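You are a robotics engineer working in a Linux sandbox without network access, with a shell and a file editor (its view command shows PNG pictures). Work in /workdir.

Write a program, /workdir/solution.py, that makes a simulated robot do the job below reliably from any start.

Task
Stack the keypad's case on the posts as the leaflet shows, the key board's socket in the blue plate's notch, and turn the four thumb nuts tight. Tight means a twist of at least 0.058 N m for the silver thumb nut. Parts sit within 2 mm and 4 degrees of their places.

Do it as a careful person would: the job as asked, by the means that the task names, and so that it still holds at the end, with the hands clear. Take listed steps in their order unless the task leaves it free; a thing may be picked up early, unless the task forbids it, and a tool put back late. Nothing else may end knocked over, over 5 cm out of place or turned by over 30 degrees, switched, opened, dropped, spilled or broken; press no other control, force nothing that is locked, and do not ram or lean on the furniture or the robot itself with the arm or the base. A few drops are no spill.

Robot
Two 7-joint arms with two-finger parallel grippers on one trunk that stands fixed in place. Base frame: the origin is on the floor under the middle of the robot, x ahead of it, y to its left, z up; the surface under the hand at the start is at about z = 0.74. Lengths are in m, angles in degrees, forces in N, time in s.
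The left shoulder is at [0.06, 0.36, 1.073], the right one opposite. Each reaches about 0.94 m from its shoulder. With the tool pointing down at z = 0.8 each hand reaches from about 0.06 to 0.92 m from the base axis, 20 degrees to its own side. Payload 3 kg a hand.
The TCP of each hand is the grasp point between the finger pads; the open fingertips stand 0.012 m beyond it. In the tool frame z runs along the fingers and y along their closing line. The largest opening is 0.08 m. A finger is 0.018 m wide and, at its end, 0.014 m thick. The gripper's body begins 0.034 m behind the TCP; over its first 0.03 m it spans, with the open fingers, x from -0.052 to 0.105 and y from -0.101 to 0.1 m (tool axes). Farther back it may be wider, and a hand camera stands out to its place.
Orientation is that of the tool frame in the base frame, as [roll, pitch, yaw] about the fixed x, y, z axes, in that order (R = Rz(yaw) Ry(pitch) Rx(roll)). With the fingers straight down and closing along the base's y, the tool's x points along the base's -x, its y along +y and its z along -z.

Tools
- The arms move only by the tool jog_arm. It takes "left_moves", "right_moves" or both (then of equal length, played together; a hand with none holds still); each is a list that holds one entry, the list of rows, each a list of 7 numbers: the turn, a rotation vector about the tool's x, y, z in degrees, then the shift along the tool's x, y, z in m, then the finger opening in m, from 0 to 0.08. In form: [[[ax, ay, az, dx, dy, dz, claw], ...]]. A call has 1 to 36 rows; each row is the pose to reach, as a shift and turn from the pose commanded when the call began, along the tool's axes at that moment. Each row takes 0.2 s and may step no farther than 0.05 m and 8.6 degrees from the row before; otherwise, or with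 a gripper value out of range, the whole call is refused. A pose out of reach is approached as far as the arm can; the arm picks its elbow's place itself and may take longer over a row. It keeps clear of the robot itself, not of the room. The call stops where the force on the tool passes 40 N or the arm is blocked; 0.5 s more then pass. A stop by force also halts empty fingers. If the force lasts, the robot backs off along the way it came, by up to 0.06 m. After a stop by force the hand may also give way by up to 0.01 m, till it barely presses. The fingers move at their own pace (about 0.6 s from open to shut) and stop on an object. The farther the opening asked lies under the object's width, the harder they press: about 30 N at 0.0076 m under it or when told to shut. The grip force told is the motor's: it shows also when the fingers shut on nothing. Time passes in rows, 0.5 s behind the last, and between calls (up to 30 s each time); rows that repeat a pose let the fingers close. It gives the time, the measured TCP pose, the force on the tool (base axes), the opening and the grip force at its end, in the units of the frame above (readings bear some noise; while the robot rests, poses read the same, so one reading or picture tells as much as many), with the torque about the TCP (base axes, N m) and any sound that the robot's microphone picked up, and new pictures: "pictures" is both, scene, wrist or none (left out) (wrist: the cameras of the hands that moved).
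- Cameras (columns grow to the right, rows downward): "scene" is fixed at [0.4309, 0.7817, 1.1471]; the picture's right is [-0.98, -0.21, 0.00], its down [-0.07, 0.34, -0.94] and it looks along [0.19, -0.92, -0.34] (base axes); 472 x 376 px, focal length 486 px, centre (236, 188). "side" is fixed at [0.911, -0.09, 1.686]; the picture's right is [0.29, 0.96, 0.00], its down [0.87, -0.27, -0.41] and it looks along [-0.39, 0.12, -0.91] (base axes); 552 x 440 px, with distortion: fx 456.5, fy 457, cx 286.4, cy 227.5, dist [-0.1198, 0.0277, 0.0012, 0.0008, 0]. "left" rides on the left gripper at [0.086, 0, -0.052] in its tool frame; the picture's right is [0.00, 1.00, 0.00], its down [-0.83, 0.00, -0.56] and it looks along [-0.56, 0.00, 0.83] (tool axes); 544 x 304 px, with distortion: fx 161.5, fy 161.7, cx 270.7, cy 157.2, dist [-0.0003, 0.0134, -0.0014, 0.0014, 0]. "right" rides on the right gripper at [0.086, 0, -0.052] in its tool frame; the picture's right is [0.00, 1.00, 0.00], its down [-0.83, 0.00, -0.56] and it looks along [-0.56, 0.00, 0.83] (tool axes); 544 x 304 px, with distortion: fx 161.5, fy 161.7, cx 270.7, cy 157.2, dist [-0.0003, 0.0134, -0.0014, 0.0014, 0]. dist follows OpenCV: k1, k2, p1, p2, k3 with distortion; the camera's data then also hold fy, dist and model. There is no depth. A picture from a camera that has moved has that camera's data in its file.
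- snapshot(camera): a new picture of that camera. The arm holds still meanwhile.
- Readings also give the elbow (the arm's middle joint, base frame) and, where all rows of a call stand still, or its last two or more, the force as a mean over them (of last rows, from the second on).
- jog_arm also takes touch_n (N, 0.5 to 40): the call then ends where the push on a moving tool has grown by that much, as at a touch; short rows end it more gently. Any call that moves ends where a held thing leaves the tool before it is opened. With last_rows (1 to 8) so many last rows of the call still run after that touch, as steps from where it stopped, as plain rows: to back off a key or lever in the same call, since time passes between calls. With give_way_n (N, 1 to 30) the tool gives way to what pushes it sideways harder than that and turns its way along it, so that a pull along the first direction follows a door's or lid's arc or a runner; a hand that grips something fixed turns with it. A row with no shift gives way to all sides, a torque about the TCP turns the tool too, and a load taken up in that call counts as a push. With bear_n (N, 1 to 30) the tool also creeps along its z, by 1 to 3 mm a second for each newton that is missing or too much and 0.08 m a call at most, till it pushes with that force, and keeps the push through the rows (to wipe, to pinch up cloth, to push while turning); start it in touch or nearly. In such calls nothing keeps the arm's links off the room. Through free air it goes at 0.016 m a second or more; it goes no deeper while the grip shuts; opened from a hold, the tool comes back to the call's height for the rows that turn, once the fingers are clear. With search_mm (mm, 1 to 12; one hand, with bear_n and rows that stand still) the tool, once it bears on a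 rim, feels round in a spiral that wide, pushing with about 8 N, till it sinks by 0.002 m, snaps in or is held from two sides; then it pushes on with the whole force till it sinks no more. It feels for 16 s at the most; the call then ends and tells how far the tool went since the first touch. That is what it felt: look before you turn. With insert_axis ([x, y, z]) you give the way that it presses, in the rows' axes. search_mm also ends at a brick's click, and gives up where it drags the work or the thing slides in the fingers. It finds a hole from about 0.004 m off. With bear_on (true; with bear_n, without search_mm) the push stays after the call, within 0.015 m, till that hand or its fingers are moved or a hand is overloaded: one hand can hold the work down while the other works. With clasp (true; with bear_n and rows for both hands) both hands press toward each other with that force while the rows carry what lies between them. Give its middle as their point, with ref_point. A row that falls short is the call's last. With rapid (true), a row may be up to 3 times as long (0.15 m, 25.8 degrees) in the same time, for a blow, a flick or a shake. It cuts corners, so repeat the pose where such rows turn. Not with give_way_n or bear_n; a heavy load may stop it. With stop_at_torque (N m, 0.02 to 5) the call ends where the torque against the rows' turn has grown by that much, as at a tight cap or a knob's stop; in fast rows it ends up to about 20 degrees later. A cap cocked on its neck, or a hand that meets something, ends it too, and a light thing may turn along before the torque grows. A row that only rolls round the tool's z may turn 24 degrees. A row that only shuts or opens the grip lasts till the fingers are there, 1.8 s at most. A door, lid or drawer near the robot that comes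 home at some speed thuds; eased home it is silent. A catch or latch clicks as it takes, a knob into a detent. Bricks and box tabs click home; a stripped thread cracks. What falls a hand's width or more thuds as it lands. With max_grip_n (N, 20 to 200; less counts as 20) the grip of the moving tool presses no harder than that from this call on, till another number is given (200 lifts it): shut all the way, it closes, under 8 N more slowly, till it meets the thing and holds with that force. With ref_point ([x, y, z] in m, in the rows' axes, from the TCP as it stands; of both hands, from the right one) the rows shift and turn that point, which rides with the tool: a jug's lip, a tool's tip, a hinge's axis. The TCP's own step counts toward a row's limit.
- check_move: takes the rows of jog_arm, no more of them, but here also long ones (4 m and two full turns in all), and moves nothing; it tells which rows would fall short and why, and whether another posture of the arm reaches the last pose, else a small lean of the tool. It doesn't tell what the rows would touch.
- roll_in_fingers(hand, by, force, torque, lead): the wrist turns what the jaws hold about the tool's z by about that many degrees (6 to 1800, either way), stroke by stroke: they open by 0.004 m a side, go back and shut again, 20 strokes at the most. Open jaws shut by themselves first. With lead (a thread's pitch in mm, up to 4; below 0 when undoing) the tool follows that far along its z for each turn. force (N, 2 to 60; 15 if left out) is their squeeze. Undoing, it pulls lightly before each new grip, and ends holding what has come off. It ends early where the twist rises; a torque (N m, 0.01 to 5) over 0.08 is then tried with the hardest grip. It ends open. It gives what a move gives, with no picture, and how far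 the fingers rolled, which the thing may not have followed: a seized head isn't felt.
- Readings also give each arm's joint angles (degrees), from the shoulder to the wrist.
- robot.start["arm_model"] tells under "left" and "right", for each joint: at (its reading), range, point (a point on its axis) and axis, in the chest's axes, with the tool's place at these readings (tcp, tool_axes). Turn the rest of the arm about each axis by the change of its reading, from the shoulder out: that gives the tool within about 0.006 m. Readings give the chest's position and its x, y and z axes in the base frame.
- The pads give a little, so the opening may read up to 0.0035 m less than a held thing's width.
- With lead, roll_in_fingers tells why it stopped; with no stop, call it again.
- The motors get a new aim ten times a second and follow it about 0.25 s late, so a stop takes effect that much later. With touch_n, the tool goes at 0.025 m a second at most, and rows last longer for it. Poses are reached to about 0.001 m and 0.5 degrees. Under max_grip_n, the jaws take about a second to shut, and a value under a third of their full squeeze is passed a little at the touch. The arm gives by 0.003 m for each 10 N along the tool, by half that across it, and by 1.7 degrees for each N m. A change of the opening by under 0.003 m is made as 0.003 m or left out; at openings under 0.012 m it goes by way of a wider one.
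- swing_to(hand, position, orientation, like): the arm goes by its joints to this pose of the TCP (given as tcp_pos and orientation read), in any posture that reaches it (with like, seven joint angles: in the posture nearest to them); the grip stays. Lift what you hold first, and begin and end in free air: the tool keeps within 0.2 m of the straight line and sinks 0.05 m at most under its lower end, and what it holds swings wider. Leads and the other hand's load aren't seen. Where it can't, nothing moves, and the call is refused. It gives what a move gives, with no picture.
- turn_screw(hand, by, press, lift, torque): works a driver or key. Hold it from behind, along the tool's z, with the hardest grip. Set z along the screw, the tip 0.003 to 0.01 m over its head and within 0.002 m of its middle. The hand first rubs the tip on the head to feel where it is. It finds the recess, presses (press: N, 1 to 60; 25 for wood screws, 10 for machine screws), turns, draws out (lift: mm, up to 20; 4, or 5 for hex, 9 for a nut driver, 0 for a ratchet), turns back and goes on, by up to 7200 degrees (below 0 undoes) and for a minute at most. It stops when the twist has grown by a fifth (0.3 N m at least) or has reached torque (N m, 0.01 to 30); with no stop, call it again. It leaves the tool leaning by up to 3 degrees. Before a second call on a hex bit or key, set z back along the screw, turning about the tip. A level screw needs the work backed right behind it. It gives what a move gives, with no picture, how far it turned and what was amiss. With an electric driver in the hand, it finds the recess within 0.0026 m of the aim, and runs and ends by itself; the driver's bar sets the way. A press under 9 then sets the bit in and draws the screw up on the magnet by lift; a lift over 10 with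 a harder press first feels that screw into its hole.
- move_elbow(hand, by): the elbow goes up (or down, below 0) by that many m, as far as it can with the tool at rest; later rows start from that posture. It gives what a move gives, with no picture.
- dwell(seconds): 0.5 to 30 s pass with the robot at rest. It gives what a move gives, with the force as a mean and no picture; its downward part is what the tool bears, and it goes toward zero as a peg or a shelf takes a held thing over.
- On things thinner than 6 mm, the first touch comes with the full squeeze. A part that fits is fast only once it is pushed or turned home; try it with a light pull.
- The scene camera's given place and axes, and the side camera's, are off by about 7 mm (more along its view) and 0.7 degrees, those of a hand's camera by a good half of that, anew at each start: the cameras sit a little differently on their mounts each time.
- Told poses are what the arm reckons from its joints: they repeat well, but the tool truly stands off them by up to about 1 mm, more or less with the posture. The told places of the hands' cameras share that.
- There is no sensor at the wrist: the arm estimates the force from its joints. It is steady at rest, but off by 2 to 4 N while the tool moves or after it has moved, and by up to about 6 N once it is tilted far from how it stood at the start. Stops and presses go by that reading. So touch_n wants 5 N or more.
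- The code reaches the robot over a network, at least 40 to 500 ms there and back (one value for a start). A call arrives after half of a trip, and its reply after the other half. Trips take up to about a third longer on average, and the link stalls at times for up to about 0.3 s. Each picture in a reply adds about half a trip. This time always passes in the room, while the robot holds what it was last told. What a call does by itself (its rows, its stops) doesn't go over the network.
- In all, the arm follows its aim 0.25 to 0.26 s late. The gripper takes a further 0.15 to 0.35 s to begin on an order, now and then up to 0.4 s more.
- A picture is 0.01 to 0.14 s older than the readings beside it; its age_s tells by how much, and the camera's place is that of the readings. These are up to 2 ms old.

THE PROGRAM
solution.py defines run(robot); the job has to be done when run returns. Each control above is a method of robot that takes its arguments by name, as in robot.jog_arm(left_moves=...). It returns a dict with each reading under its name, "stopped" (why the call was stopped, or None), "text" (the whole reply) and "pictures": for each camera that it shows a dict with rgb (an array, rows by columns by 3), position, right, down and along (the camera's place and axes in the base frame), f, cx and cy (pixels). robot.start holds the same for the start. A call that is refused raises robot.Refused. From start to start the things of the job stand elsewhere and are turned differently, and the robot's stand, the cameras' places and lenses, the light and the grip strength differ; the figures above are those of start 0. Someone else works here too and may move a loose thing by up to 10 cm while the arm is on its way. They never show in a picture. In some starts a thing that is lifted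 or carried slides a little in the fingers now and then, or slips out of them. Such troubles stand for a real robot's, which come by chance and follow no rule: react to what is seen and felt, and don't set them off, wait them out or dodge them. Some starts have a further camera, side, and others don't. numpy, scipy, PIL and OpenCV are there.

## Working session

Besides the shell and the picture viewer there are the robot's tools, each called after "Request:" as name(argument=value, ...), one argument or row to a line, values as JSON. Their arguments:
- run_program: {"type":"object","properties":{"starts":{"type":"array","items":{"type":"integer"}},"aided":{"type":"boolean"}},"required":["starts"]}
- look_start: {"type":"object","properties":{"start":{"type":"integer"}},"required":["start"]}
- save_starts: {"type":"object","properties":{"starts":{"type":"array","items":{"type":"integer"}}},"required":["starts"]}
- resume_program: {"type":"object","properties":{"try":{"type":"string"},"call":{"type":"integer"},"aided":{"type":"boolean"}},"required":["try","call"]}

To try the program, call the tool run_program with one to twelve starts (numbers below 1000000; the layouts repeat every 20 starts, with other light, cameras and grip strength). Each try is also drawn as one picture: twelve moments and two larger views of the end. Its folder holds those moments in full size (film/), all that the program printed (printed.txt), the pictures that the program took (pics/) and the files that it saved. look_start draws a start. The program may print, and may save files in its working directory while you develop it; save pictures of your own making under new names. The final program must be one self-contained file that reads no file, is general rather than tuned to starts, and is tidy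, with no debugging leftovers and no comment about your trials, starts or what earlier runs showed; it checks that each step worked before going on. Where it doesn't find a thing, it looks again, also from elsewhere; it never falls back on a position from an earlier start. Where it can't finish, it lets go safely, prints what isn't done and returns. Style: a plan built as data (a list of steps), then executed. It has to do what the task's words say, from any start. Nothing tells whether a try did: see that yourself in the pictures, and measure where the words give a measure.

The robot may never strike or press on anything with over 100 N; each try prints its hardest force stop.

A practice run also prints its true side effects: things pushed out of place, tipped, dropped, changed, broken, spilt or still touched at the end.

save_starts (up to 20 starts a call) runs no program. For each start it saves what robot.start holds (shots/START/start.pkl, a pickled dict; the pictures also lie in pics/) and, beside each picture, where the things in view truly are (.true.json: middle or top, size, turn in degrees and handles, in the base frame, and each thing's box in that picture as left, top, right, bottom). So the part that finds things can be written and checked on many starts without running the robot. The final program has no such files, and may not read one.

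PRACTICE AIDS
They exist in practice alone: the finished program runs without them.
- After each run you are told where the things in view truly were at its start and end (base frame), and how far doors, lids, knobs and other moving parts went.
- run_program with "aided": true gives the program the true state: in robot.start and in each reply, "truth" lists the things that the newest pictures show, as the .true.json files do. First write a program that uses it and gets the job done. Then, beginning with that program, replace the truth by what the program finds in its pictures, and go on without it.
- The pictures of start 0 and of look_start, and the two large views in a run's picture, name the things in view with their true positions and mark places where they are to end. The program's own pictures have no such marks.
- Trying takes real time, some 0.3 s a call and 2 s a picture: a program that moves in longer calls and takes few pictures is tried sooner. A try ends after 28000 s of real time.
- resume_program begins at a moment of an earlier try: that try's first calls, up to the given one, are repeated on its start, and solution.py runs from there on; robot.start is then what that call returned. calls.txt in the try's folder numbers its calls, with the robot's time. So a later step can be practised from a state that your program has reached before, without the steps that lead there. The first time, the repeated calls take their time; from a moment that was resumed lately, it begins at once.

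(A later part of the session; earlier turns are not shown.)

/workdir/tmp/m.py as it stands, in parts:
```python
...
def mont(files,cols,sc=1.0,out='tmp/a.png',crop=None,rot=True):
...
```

Request:
run_program(
  starts=[1,3,12],
  aided=true,
)

```text
start 1: the program ran to its end; ended at 28 s after 26 calls; force stops 0; side effects: none; picture: runs/003_start1/film.png
truly, at the start (base frame, m): purple case plate middle [0.568, 0.231, 0.758], turned -90.0 degrees; blue case plate middle [0.652, -0.231, 0.758], turned -90.0 degrees; white key board middle [0.661, 0.1, 0.768], turned 78.0 degrees; teal case plate middle [0.484, -0.231, 0.758], turned -90.0 degrees; green case plate middle [0.652, 0.231, 0.758], turned -90.0 degrees; yellow case plate middle [0.652, -0.089, 0.758], turned -90.0 degrees; orange case plate middle [0.484, 0.231, 0.758], turned -90.0 degrees; red case plate middle [0.568, -0.231, 0.758], turned -90.0 degrees; grey foam pad middle [0.484, 0.104, 0.758], turned -90.0 degrees; silver thumb nut middle [0.465, -0.013, 0.756], turned -46.0 degrees; silver thumb nut middle [0.517, -0.025, 0.756], turned 38.0 degrees; silver thumb nut middle [0.469, -0.099, 0.756], turned -4.0 degrees; silver thumb nut middle [0.421, -0.144, 0.748], turned 18.0 degrees; leaflet middle [0.814, 0.053, 0.873], turned -89.0 degrees; brass bottom plate middle [0.568, 0.0, 0.767], turned -90.0 degrees; black kit board middle [0.568, 0.0, 0.749], turned -90.0 degrees
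truly, at the end (base frame, m): purple case plate middle [0.568, 0.231, 0.758], turned -90.0 degrees; blue case plate middle [0.652, -0.231, 0.758], turned -90.0 degrees; white key board middle [0.661, 0.1, 0.768], turned 78.0 degrees; teal case plate middle [0.484, -0.231, 0.758], turned -90.0 degrees; green case plate middle [0.652, 0.231, 0.758], turned -90.0 degrees; yellow case plate middle [0.652, -0.089, 0.758], turned -90.0 degrees; orange case plate middle [0.484, 0.231, 0.758], turned -90.0 degrees; red case plate middle [0.568, -0.231, 0.758], turned -90.0 degrees; grey foam pad middle [0.484, 0.104, 0.758], turned -90.0 degrees; silver thumb nut middle [0.465, -0.013, 0.756], turned -46.0 degrees; silver thumb nut middle [0.517, -0.025, 0.756], turned 38.0 degrees; silver thumb nut middle [0.469, -0.099, 0.756], turned -4.0 degrees; silver thumb nut middle [0.421, -0.144, 0.748], turned 18.0 degrees; brass bottom plate middle [0.568, 0.0, 0.767], turned -90.0 degrees; black kit board middle [0.568, 0.0, 0.749], turned -90.0 degrees; leaflet middle [0.814, 0.053, 0.873], turned -89.0 degrees
{'name': 'silver thumb nut', 'centre': [0.421, -0.144, 0.748], 'size': [0.016, 0.016, 0.013], 'yaw': 18.0, 'tilt': 51, 'foot_top_z': [0.735, 0.761]}
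[0.2 0.5 0.1] [179.8, 0.2, -93.3] [0.3 4.2 1.2]
[0.1 0.  0. ] [179.8, 0.2, -93.3] [0.2 4.2 1.2]
[0.7 0.2 0.2] [179.7, 0.2, -93.3] [-0.2  3.8  0.7]
[ 0.  -0.1  0.1] [179.8, 0.2, -93.3] [-0.7  3.4  0.4]
[ 0.   0.1 -0.1] [179.8, 0.2, -93.3] [-0.6  3.5  0.2]
[0. 0. 0.] [179.8, 0.2, -93.3] [-0.5  3.3  0.3]
[-0.6 -0.2  0.1] [179.8, 0.2, -93.3] [-0.2  3.4  0.2]
[0. 0. 0.] [179.8, 0.2, -93.3] [-0.2  3.4  0.2]

start 3: the program ran to its end; ended at 32 s after 26 calls; force stops 0; side effects: none; picture: runs/003_start3/film.png
truly, at the start (base frame, m): purple case plate middle [0.718, 0.331, 0.758], turned -90.0 degrees; blue case plate middle [0.802, -0.131, 0.758], turned -90.0 degrees; white key board middle [0.758, 0.214, 0.765], turned 178.0 degrees; teal case plate middle [0.634, -0.131, 0.758], turned -90.0 degrees; green case plate middle [0.802, 0.331, 0.758], turned -90.0 degrees; yellow case plate middle [0.802, 0.011, 0.758], turned -90.0 degrees; orange case plate middle [0.634, 0.331, 0.758], turned -90.0 degrees; red case plate middle [0.718, -0.131, 0.758], turned -90.0 degrees; grey foam pad middle [0.634, 0.204, 0.758], turned -90.0 degrees; silver thumb nut middle [0.67, 0.186, 0.756], turned -101.0 degrees; silver thumb nut middle [0.658, 0.07, 0.756], turned -111.0 degrees; silver thumb nut middle [0.672, -0.008, 0.756], turned 100.0 degrees; silver thumb nut middle [0.586, 0.218, 0.748], turned 85.0 degrees; brass bottom plate middle [0.718, 0.1, 0.767], turned -90.0 degrees; black kit board middle [0.718, 0.1, 0.749], turned -90.0 degrees; green cable middle [0.588, 0.735, 0.743]
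truly, at the end (base frame, m): purple case plate middle [0.718, 0.331, 0.758], turned -90.0 degrees; blue case plate middle [0.802, -0.131, 0.758], turned -90.0 degrees; white key board middle [0.758, 0.214, 0.765], turned 178.0 degrees; teal case plate middle [0.634, -0.131, 0.758], turned -90.0 degrees; green case plate middle [0.802, 0.331, 0.758], turned -90.0 degrees; yellow case plate middle [0.802, 0.011, 0.758], turned -90.0 degrees; orange case plate middle [0.634, 0.331, 0.758], turned -90.0 degrees; red case plate middle [0.718, -0.131, 0.758], turned -90.0 degrees; grey foam pad middle [0.634, 0.204, 0.758], turned -90.0 degrees; silver thumb nut middle [0.67, 0.186, 0.756], turned -101.0 degrees; silver thumb nut middle [0.658, 0.07, 0.756], turned -111.0 degrees; silver thumb nut middle [0.672, -0.008, 0.756], turned 100.0 degrees; silver thumb nut middle [0.586, 0.218, 0.748], turned 85.0 degrees; brass bottom plate middle [0.718, 0.1, 0.767], turned -90.0 degrees; black kit board middle [0.718, 0.1, 0.749], turned -90.0 degrees; leaflet middle [0.956, 0.084, 0.873], turned -88.0 degrees
{'name': 'silver thumb nut', 'centre': [0.586, 0.218, 0.748], 'size': [0.016, 0.016, 0.013], 'yaw': 85.0, 'tilt': 90, 'foot_top_z': [0.74, 0.756]}
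[-0.2 -0.1 -0.1] [179.9, -0.2, 179.8] [-0.4  0.8  0.9]
[0. 0. 0.] [179.9, -0.2, 179.8] [-0.4  0.8  0.8]
[ 1.5 -0.1  0. ] [179.9, -0.2, 179.8] [-0.5  0.2  0.8]
[-0.1  0.   0. ] [179.9, -0.2, 179.8] [-0.5  0.3  0.8]
[0.1 0.  0. ] [179.9, -0.2, 179.8] [-0.5  0.2  0.8]
[0. 0. 0.] [179.9, -0.2, 179.8] [-0.4  0.3  0.8]
[-1.   0.1 -0.1] [179.9, -0.2, 179.8] [0.6 0.1 0.8]
[-0.1 -0.2 -0.1] [179.9, -0.2, 179.8] [0.6 0.2 0.8]

start 12: the program ran to its end; ended at 32 s after 21 calls; force stops 0; side effects: none; picture: runs/003_start12/film.png
truly, at the start (base frame, m): purple case plate middle [0.518, 0.181, 0.758], turned -90.0 degrees; blue case plate middle [0.602, -0.281, 0.758], turned -90.0 degrees; white key board middle [0.643, 0.038, 0.759], turned 90.0 degrees; teal case plate middle [0.434, -0.281, 0.758], turned -90.0 degrees; green case plate middle [0.602, 0.181, 0.758], turned -90.0 degrees; yellow case plate middle [0.602, -0.139, 0.758], turned -90.0 degrees; orange case plate middle [0.434, 0.181, 0.758], turned -90.0 degrees; red case plate middle [0.518, -0.281, 0.758], turned -90.0 degrees; grey foam pad middle [0.434, 0.054, 0.758], turned -90.0 degrees; silver thumb nut middle [0.424, -0.07, 0.756], turned 20.0 degrees; silver thumb nut middle [0.514, 0.081, 0.756], turned -177.0 degrees; silver thumb nut middle [0.542, 0.037, 0.756], turned 87.0 degrees; silver thumb nut middle [0.531, -0.186, 0.756], turned -178.0 degrees; brass bottom plate middle [0.518, -0.05, 0.767], turned -90.0 degrees; black kit board middle [0.518, -0.05, 0.749], turned -90.0 degrees; leaflet middle [0.787, -0.076, 0.873], turned -88.0 degrees
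truly, at the end (base frame, m): purple case plate middle [0.518, 0.181, 0.758], turned -90.0 degrees; blue case plate middle [0.602, -0.281, 0.758], turned -90.0 degrees; white key board middle [0.643, 0.038, 0.759], turned 90.0 degrees; teal case plate middle [0.434, -0.281, 0.758], turned -90.0 degrees; green case plate middle [0.602, 0.181, 0.758], turned -90.0 degrees; yellow case plate middle [0.602, -0.139, 0.758], turned -90.0 degrees; orange case plate middle [0.434, 0.181, 0.758], turned -90.0 degrees; red case plate middle [0.518, -0.281, 0.758], turned -90.0 degrees; grey foam pad middle [0.434, 0.054, 0.758], turned -90.0 degrees; silver thumb nut middle [0.424, -0.07, 0.756], turned 20.0 degrees; silver thumb nut middle [0.514, 0.081, 0.756], turned -177.0 degrees; silver thumb nut middle [0.542, 0.037, 0.756], turned 87.0 degrees; silver thumb nut middle [0.531, -0.186, 0.756], turned -178.0 degrees; brass bottom plate middle [0.518, -0.05, 0.767], turned -90.0 degrees; black kit board middle [0.518, -0.05, 0.749], turned -90.0 degrees; leaflet middle [0.787, -0.076, 0.873], turned -88.0 degrees
[0. 0. 0.] [179.9, -0.1, -101.5] [ 1.2 -0.2 -1.4]
[ 1.1 -0.5 -0.3] [179.9, -0.1, -101.4] [ 2.  -0.4 -1.1]
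[ 0.   0.  -0.1] [180.0, -0.1, -101.4] [1.7 1.1 0. ]
[-0.2  0.   0. ] [179.9, -0.1, -101.4] [ 1.3  0.  -0.1]
[ 0.1 -0.1  0.1] [180.0, -0.1, -101.5] [ 1.3  0.  -0.1]
[ 0.1 -0.1  0.2] [180.0, -0.1, -101.5] [0.  0.4 0. ]
[-1.1  0.2 -0.6] [179.9, -0.1, -101.4] [ 2.  -0.2 -0.5]
[ 0.1 -0.1  0.2] [179.9, -0.1, -101.4] [ 1.9 -0.2 -0.4]
```

```bash
cd /workdir; python3 -c "
import sys; sys.path.insert(0,'tmp')
from m import *
mont([f'runs/003_start{s}/v{k}.pkl' for s in (1,3,12) for k in range(4)],3,1.6,crop=(80,20,464,260))
mont([f'runs/003_start{s}/v{k}.pkl' for s in (1,3) for k in (5,6)],2,1.6,out='tmp/b.png')
"
```

```text
(no output)
```

View /workdir/tmp/a.png

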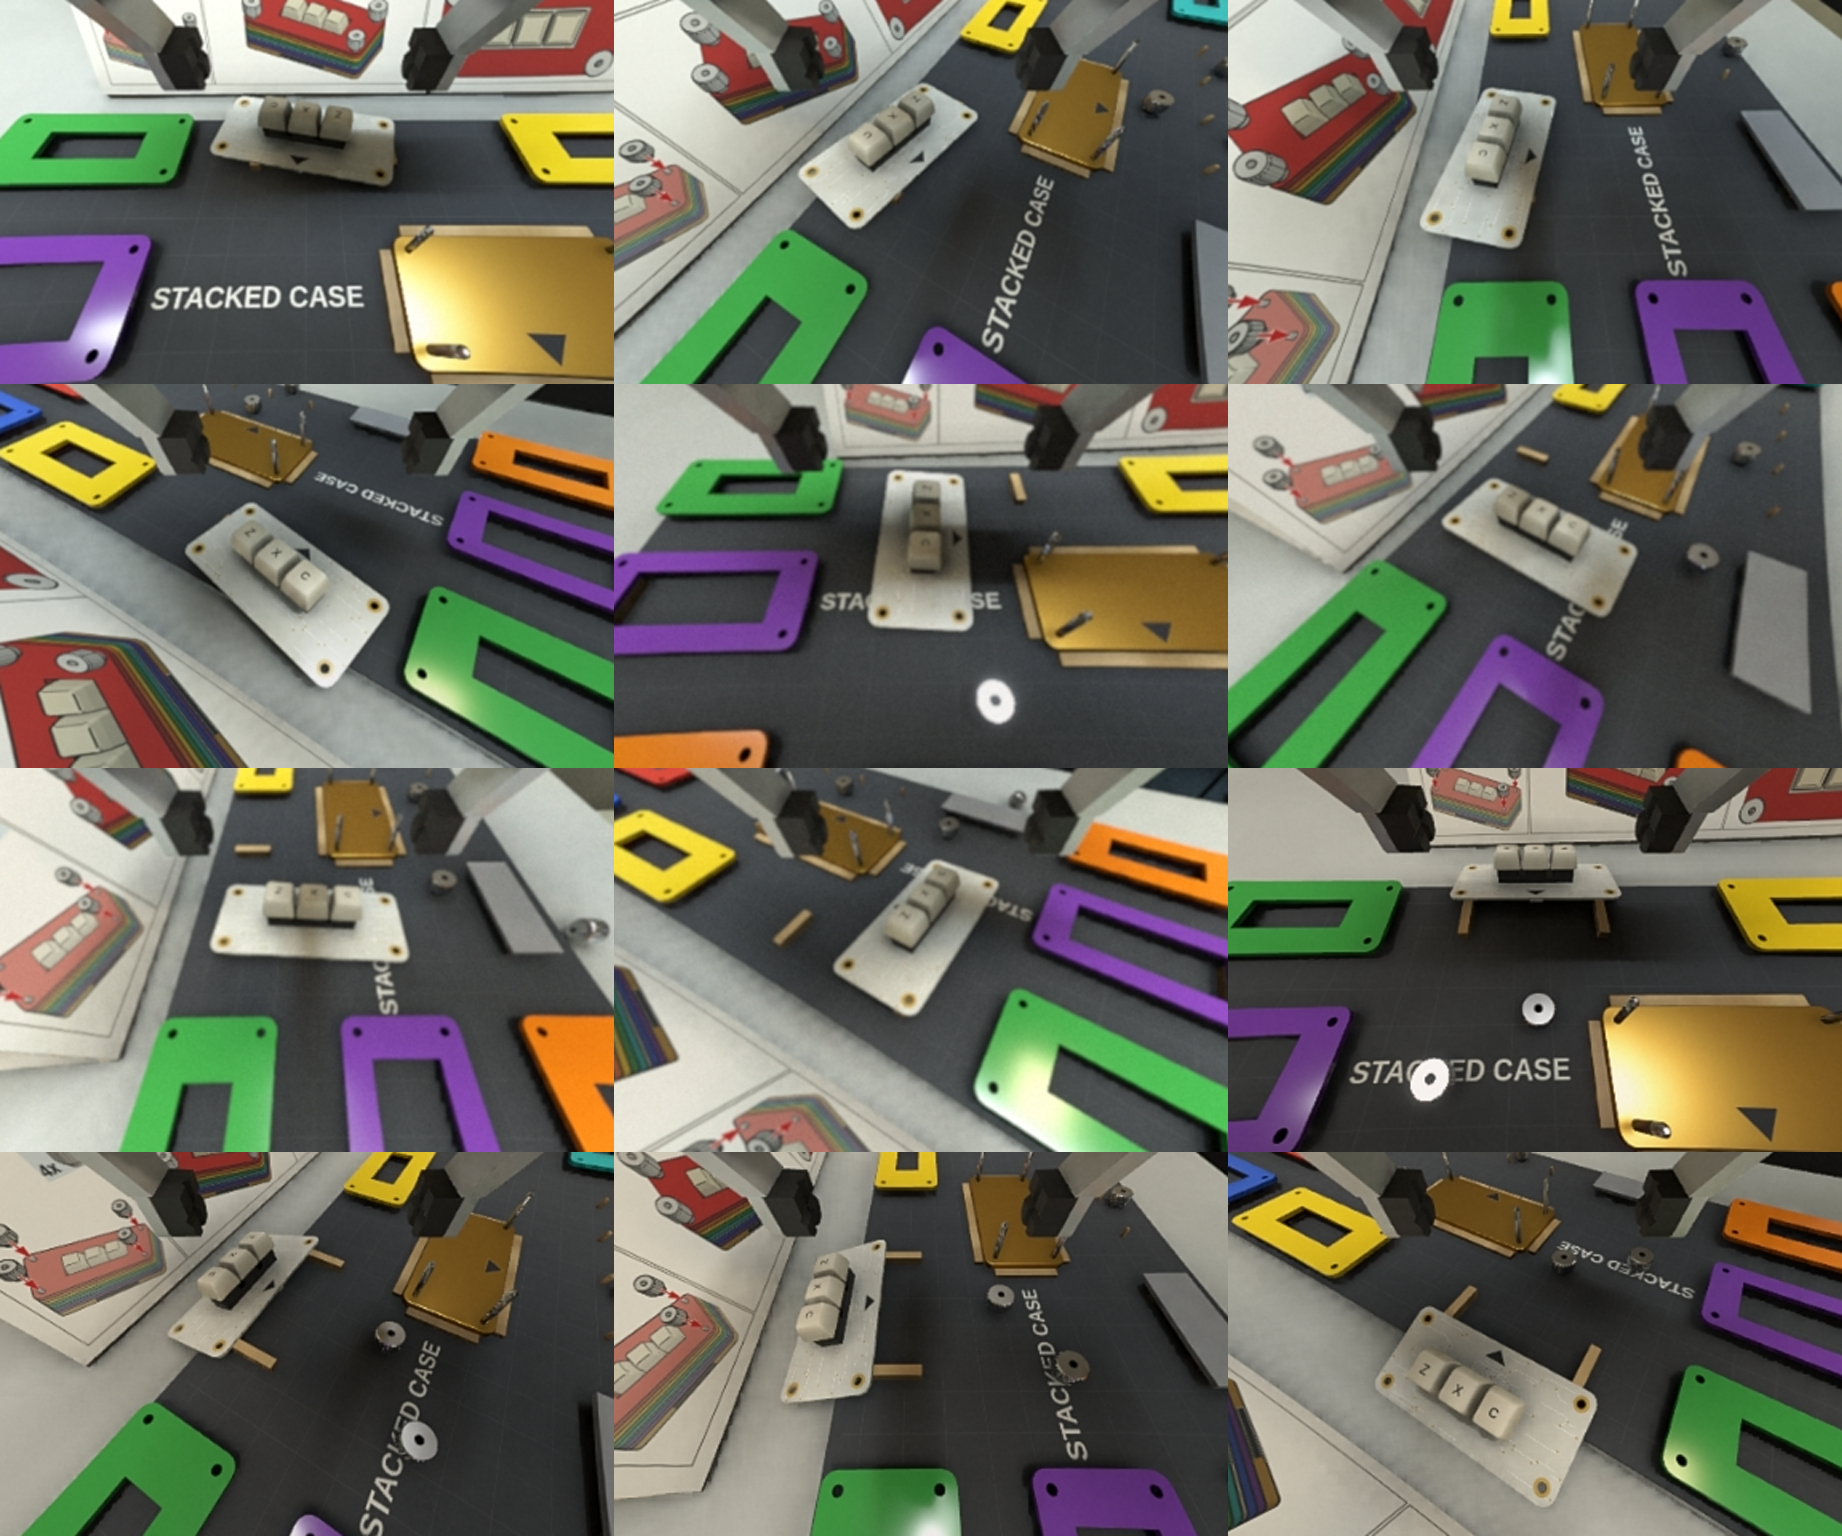

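View /workdir/tmp/b.png

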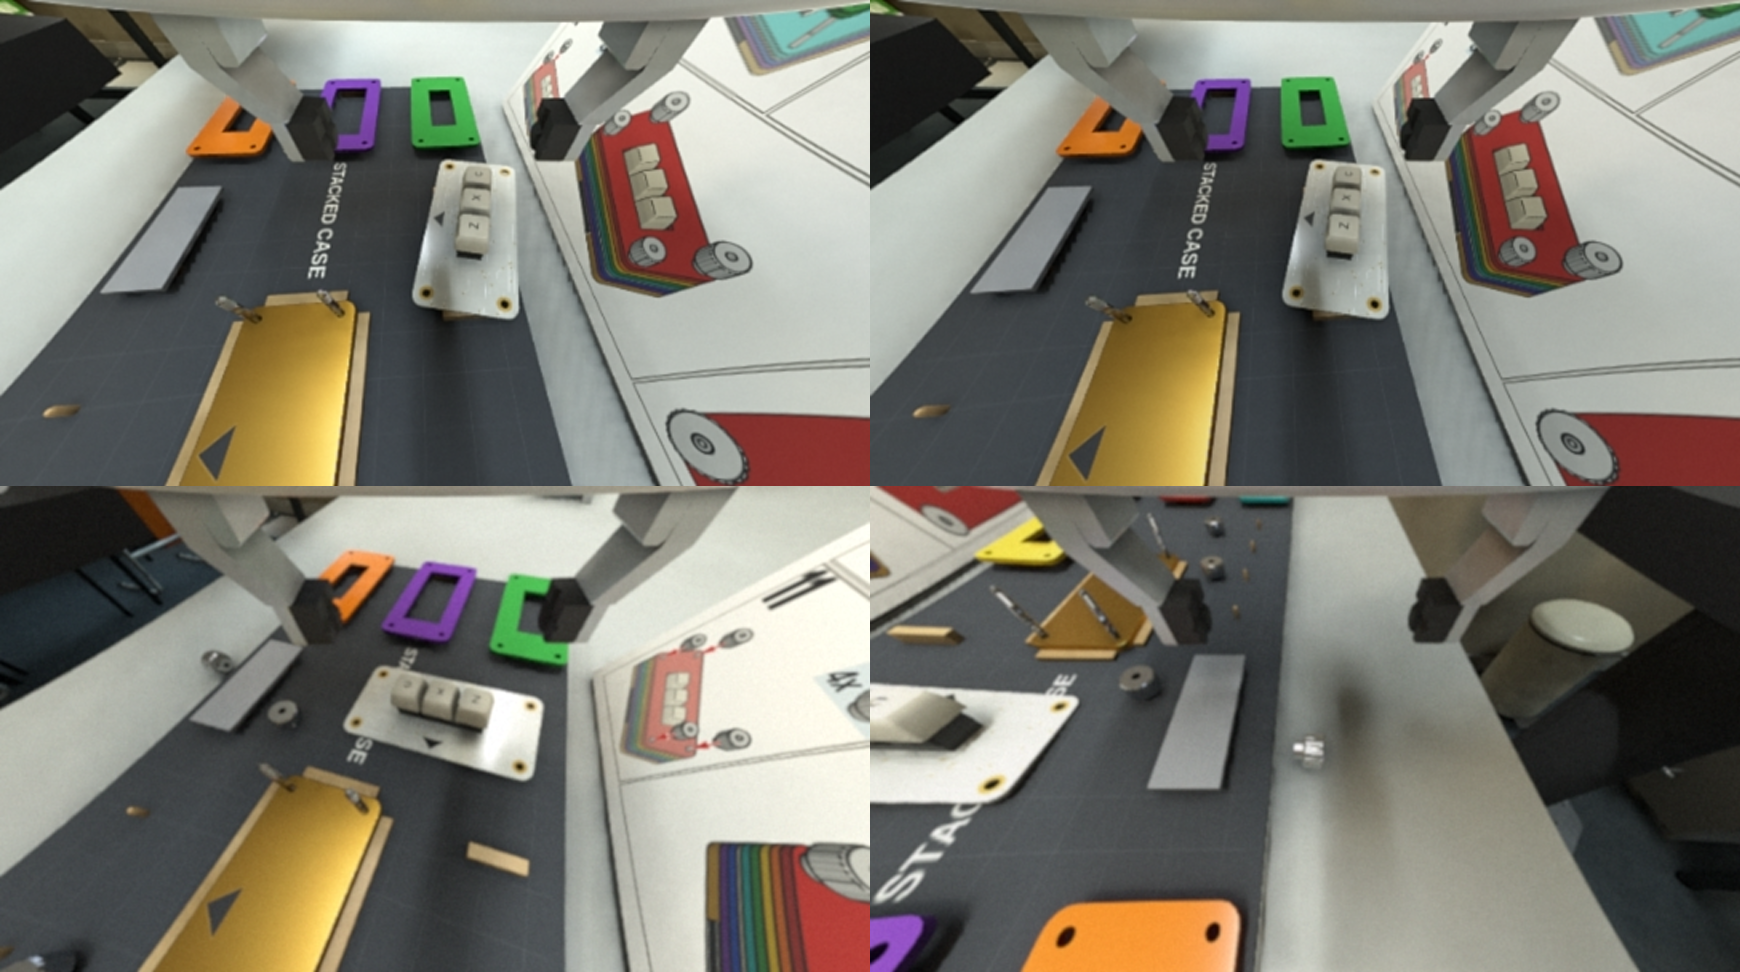

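```bash
cd /workdir; cat > tmp/lib1.py <<'E'
import numpy as np, cv2, pickle
from scipy.spatial.transform import Rotation as Rot
np.set_printoptions(suppress=True,linewidth=200)
def R_of(rpy): return Rot.from_euler('xyz',rpy,degrees=True).as_matrix()
def Rz(a): return Rot.from_euler('z',a,degrees=True).as_matrix()
def Ry(a): return Rot.from_euler('y',a,degrees=True).as_matrix()
def Rx(a): return Rot.from_euler('x',a,degrees=True).as_matrix()
DOWN=np.diag([-1.,1,-1])
def split(R,near):
    q=Rot.from_matrix(R@DOWN.T).as_quat()
    psi=np.degrees(2*np.arctan2(q[2],q[3])); psi=near+(psi-near+180)%360-180
    return psi, Rot.from_matrix(R@DOWN.T@Rz(-psi)).as_rotvec()
def join(psi,t): return Rot.from_rotvec(t).as_matrix()@Rz(psi)@DOWN
class Arm:
    def __init__(s,robot,name):
        s.r=robot; s.n=name; s.mid=-60 if name=='left' else 60; s.upd(robot.start); s.w=0.08
    def upd(s,o):
        s.o=o; s.p=np.array(o[s.n+'_tcp_pos']); s.R=R_of(o[s.n+'_orientation']); s.f=np.array(o[s.n+'_contact_force']); s.width=o[s.n+'_width']
        s.q=o[s.n+'_joint angles']
    def play(s,poses,**kw):
        rows=[[*Rot.from_matrix(s.R.T@R).as_rotvec(degrees=True),*(s.R.T@(p-s.p)),s.w] for p,R in poses]
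        rows=[[float(x) for x in r] for r in rows]
        o=s.r.jog_arm(**{s.n+'_moves':[rows]},**kw); s.upd(o)
        if o['stopped']: print('STOP',o['stopped'])
        return o
    def go(s,p=None,R=None,w=None,step=0.04,astep=7.5,hold=0,**kw):
        p=s.p if p is None else np.array(p,float); R=s.R if R is None else R
        if w is not None: s.w=w
        a0,t0=split(s.R,s.mid); a1,t1=split(R,s.mid); p0=s.p
        n=max(1,int(np.ceil(max(np.linalg.norm(p-p0)/step,(abs(a1-a0)+np.degrees(np.linalg.norm(t1-t0)))/astep))))
        poses=[(p0+(p-p0)*k/n,join(a0+(a1-a0)*k/n,t0+(t1-t0)*k/n)) for k in range(1,n+1)]
        poses+=[poses[-1]]*hold
        m=int(np.ceil(len(poses)/22))
        for part in np.array_split(np.arange(len(poses)),m):
            o=s.play([poses[i] for i in part],**kw)
            if o['stopped']: break
        return o
    def snap(s,name):
        o=s.r.snapshot(camera=s.n); pic=o['pictures'][s.n]
        if s.n+'_tcp_pos' in o: s.upd(o)
        pickle.dump(dict(pic=pic,p=s.p,R=s.R,truth=o.get('truth'),w=s.width),open(name+'.pkl','wb'))
        return pic
E
cat tmp/lib1.py > solution.py; cat >> solution.py <<'E'
def run(robot):
    L=Arm(robot,'left'); Rr=Arm(robot,'right')
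    T=robot.start['truth']
    def get(n): return [t for t in T if t['name']==n]
    Rr.go([0.45,-0.45,1.05])
    b=np.array(get('black kit board')[0]['centre']); k=0
    def camat(c,R): return np.array(c)-R@[0.086,0,-0.052]
    L.go([b[0],b[1],0.9],DOWN)
    for t in get('silver thumb nut'):
        if t['centre'][2]<0.755:
            c=np.array(t['centre']); print(t)
            for psi in (0,-90):
                R=Rz(psi)@Ry(-30)@DOWN
                L.go(camat(c+Rz(psi)@[-0.035,0,0.12],R),R)
                L.go(camat(c+Rz(psi)@[-0.03,0,0.055],R),R); L.snap(f'v{k}'); k+=1
                L.go(L.p+[0,0,0.06])
    R=Ry(-35)@DOWN
    L.go(camat(b+[-0.07,0.049,0.12],R),R)
    L.go(camat(b+[-0.07,0.049,0.065],R),R); L.snap(f'post0')
    L.go(camat(b+[-0.06,0.0,0.06],R),R); L.snap(f'post1')
    L.go([b[0]-0.1,b[1]+0.1,0.85],Rz(-90)@DOWN)
    print(L.o['text'])
    rng=np.random.default_rng(0)
    P=L.p.copy(); R=Rz(-90)@DOWN
    for mode in (0,1,2):
      print('mode',mode)
      for i in range(6):
        tgt=P+rng.uniform(-0.002,0.002,3)*[1,1,0.2]
        p0=L.p; 
        if mode==0: L.go(tgt,R)
        if mode==1: L.go(tgt,R,hold=4)
        if mode==2: L.play([(tgt+a*np.array([0.001,0.001,0.001]),R) for a in (3,3,-2.2,-2.2,1.6,1.6,-1.1,-1.1,0.6,0.6,-0.3,0)])
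        print('asked',np.round((tgt-p0)*1000,2),'got',np.round((L.p-p0)*1000,2),'err',np.round((L.p-tgt)*1000,2),L.o['left_orientation'],L.f)
    print(robot.snapshot(camera='left')['text'])
E
```

```text
(no output)
```

Request:
run_program(
  starts=[1,5],
  aided=true,
)

```text
start 1: the program ran to its end; ended at 60 s after 35 calls; force stops 0; side effects: none; picture: runs/004_start1/film.png
truly, at the start (base frame, m): purple case plate middle [0.568, 0.231, 0.758], turned -90.0 degrees; blue case plate middle [0.652, -0.231, 0.758], turned -90.0 degrees; white key board middle [0.661, 0.1, 0.768], turned 78.0 degrees; teal case plate middle [0.484, -0.231, 0.758], turned -90.0 degrees; green case plate middle [0.652, 0.231, 0.758], turned -90.0 degrees; yellow case plate middle [0.652, -0.089, 0.758], turned -90.0 degrees; orange case plate middle [0.484, 0.231, 0.758], turned -90.0 degrees; red case plate middle [0.568, -0.231, 0.758], turned -90.0 degrees; grey foam pad middle [0.484, 0.104, 0.758], turned -90.0 degrees; silver thumb nut middle [0.465, -0.013, 0.756], turned -46.0 degrees; silver thumb nut middle [0.517, -0.025, 0.756], turned 38.0 degrees; silver thumb nut middle [0.469, -0.099, 0.756], turned -4.0 degrees; silver thumb nut middle [0.421, -0.144, 0.748], turned 18.0 degrees; leaflet middle [0.814, 0.053, 0.873], turned -89.0 degrees; brass bottom plate middle [0.568, 0.0, 0.767], turned -90.0 degrees; black kit board middle [0.568, 0.0, 0.749], turned -90.0 degrees
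truly, at the end (base frame, m): purple case plate middle [0.568, 0.231, 0.758], turned -90.0 degrees; blue case plate middle [0.652, -0.231, 0.758], turned -90.0 degrees; white key board middle [0.661, 0.1, 0.768], turned 78.0 degrees; teal case plate middle [0.484, -0.231, 0.758], turned -90.0 degrees; green case plate middle [0.652, 0.231, 0.758], turned -90.0 degrees; yellow case plate middle [0.652, -0.089, 0.758], turned -90.0 degrees; orange case plate middle [0.484, 0.231, 0.758], turned -90.0 degrees; red case plate middle [0.568, -0.231, 0.758], turned -90.0 degrees; grey foam pad middle [0.484, 0.104, 0.758], turned -90.0 degrees; silver thumb nut middle [0.465, -0.013, 0.756], turned -46.0 degrees; silver thumb nut middle [0.517, -0.025, 0.756], turned 38.0 degrees; silver thumb nut middle [0.469, -0.099, 0.756], turned -4.0 degrees; silver thumb nut middle [0.421, -0.144, 0.748], turned 18.0 degrees; brass bottom plate middle [0.568, 0.0, 0.767], turned -90.0 degrees; black kit board middle [0.568, 0.0, 0.749], turned -90.0 degrees; leaflet middle [0.814, 0.053, 0.873], turned -89.0 degrees
7, 15.3, 32.1, 140.1, -17.1, 27.8, -45.6]
left_elbow: [0.2121, 0.3212, 1.3589]
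right_tcp_pos: [0.451, -0.4492, 1.05]
right_orientation: [-180.0, 0.0, -180.0]
right_contact_force: [-0.4, -1.0, 0.6]
right_torque: [-0.01, -0.2, -0.14]
right_width: 0.0799
right_finger_force: 0.1
right_joint angles: [-0.6, -24.8, -11.8, 146.9, -5.8, 57.5, -8.2]
right_elbow: [0.0011, -0.3761, 1.394]
left joints allow a turn about the tool's z of: [190.0, -180.0]
chest position: [0.0, 0.0001, 1.0731]
chest axes: [[1.0, 0.0, 0.0], [0.0, 1.0, 0.0], [0.0, 0.0, 1.0]]
mode 0
asked [ 0.55 -0.92 -0.37] got [-0.1 -1.2 -0.4] err [-0.65 -0.28 -0.03] [-179.9, 0.2, 89.8] [-1.   3.6 -0.8]
asked [-1.83  2.45  0.73] got [-0.9  2.5  0.1] err [ 0.93  0.05 -0.63] [179.8, -0.5, 90.4] [-1.5  3.2 -0.4]
asked [ 1.43 -0.38  0.33] got [ 1.  -0.5  1.1] err [-0.43 -0.12  0.77] [-179.9, 0.2, 89.8] [-2.1  3.5 -1.2]
asked [ 1.74  0.46 -1.2 ] got [ 1.8  0.8 -1.7] err [ 0.06  0.34 -0.5 ] [-179.9, 0.1, 89.8] [-2.1  3.3 -0.1]
asked [-0.37 -3.47  1.08] got [-0.1 -4.2  1.7] err [ 0.27 -0.73  0.62] [-179.9, 0.1, 90.4] [-0.3  4.1 -1.3]
asked [-3.    4.05 -0.77] got [-3.2  4.4 -1.3] err [-0.2   0.35 -0.53] [179.6, 0.0, 89.8] [ 1.4  1.5 -0.4]
mode 1
asked [ 0.7  -2.11  0.12] got [ 0.8 -1.9 -0.1] err [ 0.1   0.21 -0.22] [-179.7, -0.3, 89.8] [ 0.7  2.6 -0.2]
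asked [-0.8   0.78  0.72] got [-1.5  0.7  1.2] err [-0.7  -0.08  0.48] [-179.9, 0.2, 90.3] [1.2 2.6 0.1]
asked [ 2.66 -1.07 -0.2 ] got [ 3.  -1.6 -0.2] err [ 0.34 -0.53  0.  ] [179.8, 0.0, 90.0] [-0.5  3.5  0.4]
asked [ 1.12  1.74 -0.28] got [1.2 2.4 0. ] err [0.08 0.66 0.28] [179.8, 0.0, 90.0] [ 0.4  2.5 -0.2]
asked [-1.25 -1.84 -0.69] got [-0.9 -1.7 -1.2] err [ 0.35  0.14 -0.51] [-179.8, -0.2, 90.0] [-0.2  2.5  0.4]
asked [-0.21  0.4   0.65] got [-0.4  0.1  1. ] err [-0.19 -0.3   0.35] [180.0, 0.3, 90.0] [-0.1  2.2  0.6]
mode 2
asked [-0.76  1.76  0.15] got [-1.4  1.9  0.3] err [-0.64  0.14  0.15] [-179.8, -0.2, 90.0] [-1.8  2.3  0.9]
asked [ 0.13 -1.41 -0.64] got [ 0.7 -1.8 -0.7] err [ 0.57 -0.39 -0.06] [179.8, 0.0, 90.0] [-2.5  2.2 -0.3]
asked [ 0.38 -0.55  0.11] got [ 0.5 -0.5 -0.2] err [ 0.12  0.05 -0.31] [179.8, 0.0, 90.0] [-1.4  1.5  1.8]
asked [ 1.06 -0.49  0.5 ] got [ 0.5 -0.6  0.1] err [-0.56 -0.11 -0.4 ] [-179.7, 0.2, 90.0] [-4.3  3.2 -1.4]
asked [-2.66  2.53  0.53] got [-2.5  2.4  0.9] err [ 0.16 -0.13  0.37] [179.8, 0.0, 90.0] [-2.   2.8  0.9]
asked [ 0.46  0.31 -0.95] got [ 0.7  0.9 -0.6] err [0.24 0.59 0.35] [179.8, 0.0, 90.0] [-1.9  3.4  0.9]
taken

start 5: the program ran to its end; ended at 75 s after 43 calls; force stops 0; side effects: none; picture: runs/004_start5/film.png
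truly, at the start (base frame, m): purple case plate middle [0.718, 0.181, 0.758], turned -90.0 degrees; blue case plate middle [0.802, -0.281, 0.758], turned -90.0 degrees; white key board middle [0.767, 0.082, 0.766], turned 179.0 degrees; teal case plate middle [0.634, -0.281, 0.758], turned -90.0 degrees; green case plate middle [0.802, 0.181, 0.758], turned -90.0 degrees; yellow case plate middle [0.802, -0.139, 0.758], turned -90.0 degrees; orange case plate middle [0.634, 0.181, 0.758], turned -90.0 degrees; red case plate middle [0.718, -0.281, 0.758], turned -90.0 degrees; grey foam pad middle [0.634, 0.054, 0.758], turned -90.0 degrees; silver thumb nut middle [0.682, 0.071, 0.756], turned -116.0 degrees; silver thumb nut middle [0.681, 0.03, 0.756], turned 32.0 degrees; silver thumb nut middle [0.58, -0.001, 0.746], turned 102.0 degrees; silver thumb nut middle [0.593, -0.051, 0.746], turned -114.0 degrees; brass bottom plate middle [0.718, -0.05, 0.767], turned -90.0 degrees; black kit board middle [0.718, -0.05, 0.749], turned -90.0 degrees; green plug middle [0.684, 0.535, 0.745], turned -90.0 degrees
truly, at the end (base frame, m): purple case plate middle [0.718, 0.181, 0.758], turned -90.0 degrees; blue case plate middle [0.802, -0.281, 0.758], turned -90.0 degrees; white key board middle [0.767, 0.082, 0.766], turned 179.0 degrees; teal case plate middle [0.634, -0.281, 0.758], turned -90.0 degrees; green case plate middle [0.802, 0.181, 0.758], turned -90.0 degrees; yellow case plate middle [0.802, -0.139, 0.758], turned -90.0 degrees; orange case plate middle [0.634, 0.181, 0.758], turned -90.0 degrees; red case plate middle [0.718, -0.281, 0.758], turned -90.0 degrees; grey foam pad middle [0.634, 0.054, 0.758], turned -90.0 degrees; silver thumb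 nut middle [0.682, 0.071, 0.756], turned -116.0 degrees; silver thumb nut middle [0.681, 0.03, 0.756], turned 32.0 degrees; silver thumb nut middle [0.58, -0.001, 0.746], turned 102.0 degrees; silver thumb nut middle [0.593, -0.051, 0.746], turned -114.0 degrees; brass bottom plate middle [0.718, -0.05, 0.767], turned -90.0 degrees; black kit board middle [0.718, -0.05, 0.749], turned -90.0 degrees; leaflet middle [0.982, -0.079, 0.873], turned -91.0 degrees
 28.9, 106.5, -24.5, 43.1, -46.0]
left_elbow: [0.3039, 0.3111, 1.284]
right_tcp_pos: [0.4508, -0.4498, 1.0498]
right_orientation: [-179.9, 0.1, 180.0]
right_contact_force: [-0.7, 0.2, -2.4]
right_torque: [-0.1, -0.03, 0.13]
right_width: 0.0801
right_finger_force: 0.1
right_joint angles: [-3.8, -24.6, -8.7, 147.0, -4.4, 57.3, -9.4]
right_elbow: [0.0019, -0.3691, 1.3939]
left joints allow a turn about the tool's z of: [180.0, -210.0]
chest position: [-0.0001, 0.0001, 1.073]
chest axes: [[1.0, 0.0, 0.0001], [0.0, 1.0, 0.0], [-0.0001, 0.0, 1.0]]
mode 0
asked [ 0.55 -0.92 -0.37] got [ 1.4  0.1 -1. ] err [ 0.85  1.02 -0.63] [-180.0, 0.2, 90.2] [-2.6 -2.2  1.8]
asked [-3.33  1.15  1.33] got [-3.9  0.6  0.6] err [-0.57 -0.55 -0.73] [-180.0, 0.2, 90.2] [-1.  -2.4  1.6]
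asked [2.93 0.22 0.43] got [2.8 0.5 0.9] err [-0.13  0.28  0.47] [-179.9, -0.3, 89.7] [-1.8 -3.2  1.6]
asked [ 1.44  0.06 -0.9 ] got [ 1.8 -0.3 -1.1] err [ 0.36 -0.36 -0.2 ] [179.7, 0.0, 90.1] [-1.6 -1.2  1.3]
asked [-0.67 -2.77  0.78] got [-0.9 -2.6  1.6] err [-0.23  0.17  0.82] [179.7, 0.0, 90.1] [-0.7 -1.5  1.2]
asked [-2.5   3.15 -0.97] got [-2.   3.2 -1.6] err [ 0.5   0.05 -0.63] [-179.8, 0.1, 90.1] [ 0.5 -1.5  1.1]
mode 1
asked [-0.   -1.81  0.22] got [-0.5 -1.6  0.3] err [-0.5   0.21  0.08] [-179.8, 0.1, 90.1] [ 0.2 -1.2  2.8]
asked [-0.2   0.78  0.42] got [-0.7  0.9  0.8] err [-0.5   0.12  0.38] [179.7, 0.0, 89.6] [ 0.1 -2.2  1.3]
asked [ 2.46 -1.27 -0.1 ] got [ 3.2 -1.3 -0.8] err [ 0.74 -0.03 -0.7 ] [-179.7, -0.4, 90.1] [-0.8 -2.3  0. ]
asked [0.72 1.24 0.42] got [0.8 1.2 1. ] err [ 0.08 -0.04  0.58] [-179.8, 0.1, 90.1] [-0.6 -2.8  0.9]
asked [-1.25 -1.14 -0.99] got [-0.9 -1.  -1.2] err [ 0.35  0.14 -0.21] [179.7, 0.0, 90.0] [-2.2 -0.5  1.2]
asked [-0.21  0.4   0.35] got [-1.  -0.5  0.2] err [-0.79 -0.9  -0.15] [179.7, 0.0, 90.0] [-0.5 -1.5  1.2]
mode 2
asked [-0.16  2.36  0.65] got [-0.3  3.1  1. ] err [-0.14  0.74  0.35] [-179.8, 0.1, 90.1] [ 0.7 -1.6  1.9]
asked [-0.37 -2.01 -0.84] got [ 0.2 -1.6 -1.4] err [ 0.57  0.41 -0.56] [-179.8, 0.1, 90.0] [-1.  -1.9  0.6]
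asked [ 0.38 -1.35  0.61] got [ 0.2 -1.6  0.9] err [-0.18 -0.25  0.29] [179.9, 0.1, 89.7] [ 0.  -1.1  0.9]
asked [ 1.36 -0.19 -0.1 ] got [ 1.  -0.1 -0.1] err [-0.36  0.09  0.  ] [179.9, 0.0, 90.2] [-0.9 -2.7  1.4]
asked [-2.86  2.33  0.13] got [-2.3  2.  -0.1] err [ 0.56 -0.33 -0.23] [179.9, 0.0, 90.2] [-1.3 -2.8  1.8]
asked [ 0.06  0.51 -0.35] got [-0.4  0.2 -0.3] err [-0.46 -0.31  0.05] [179.9, 0.0, 89.7] [-0.7 -1.1  1.6]
taken
```

```bash
cd /workdir; python3 -c "
import sys; sys.path.insert(0,'tmp')
from m import *
mont([f'runs/004_start1/v{k}.pkl' for k in (0,1)]+[f'runs/004_start5/v{k}.pkl' for k in range(4)],3,4,crop=(200,30,350,150))
mont([f'runs/004_start{s}/post{k}.pkl' for s in (1,5) for k in (0,1)],2,2.4,crop=(70,20,470,250),out='tmp/b.png')
"
```

```text
(no output)
```

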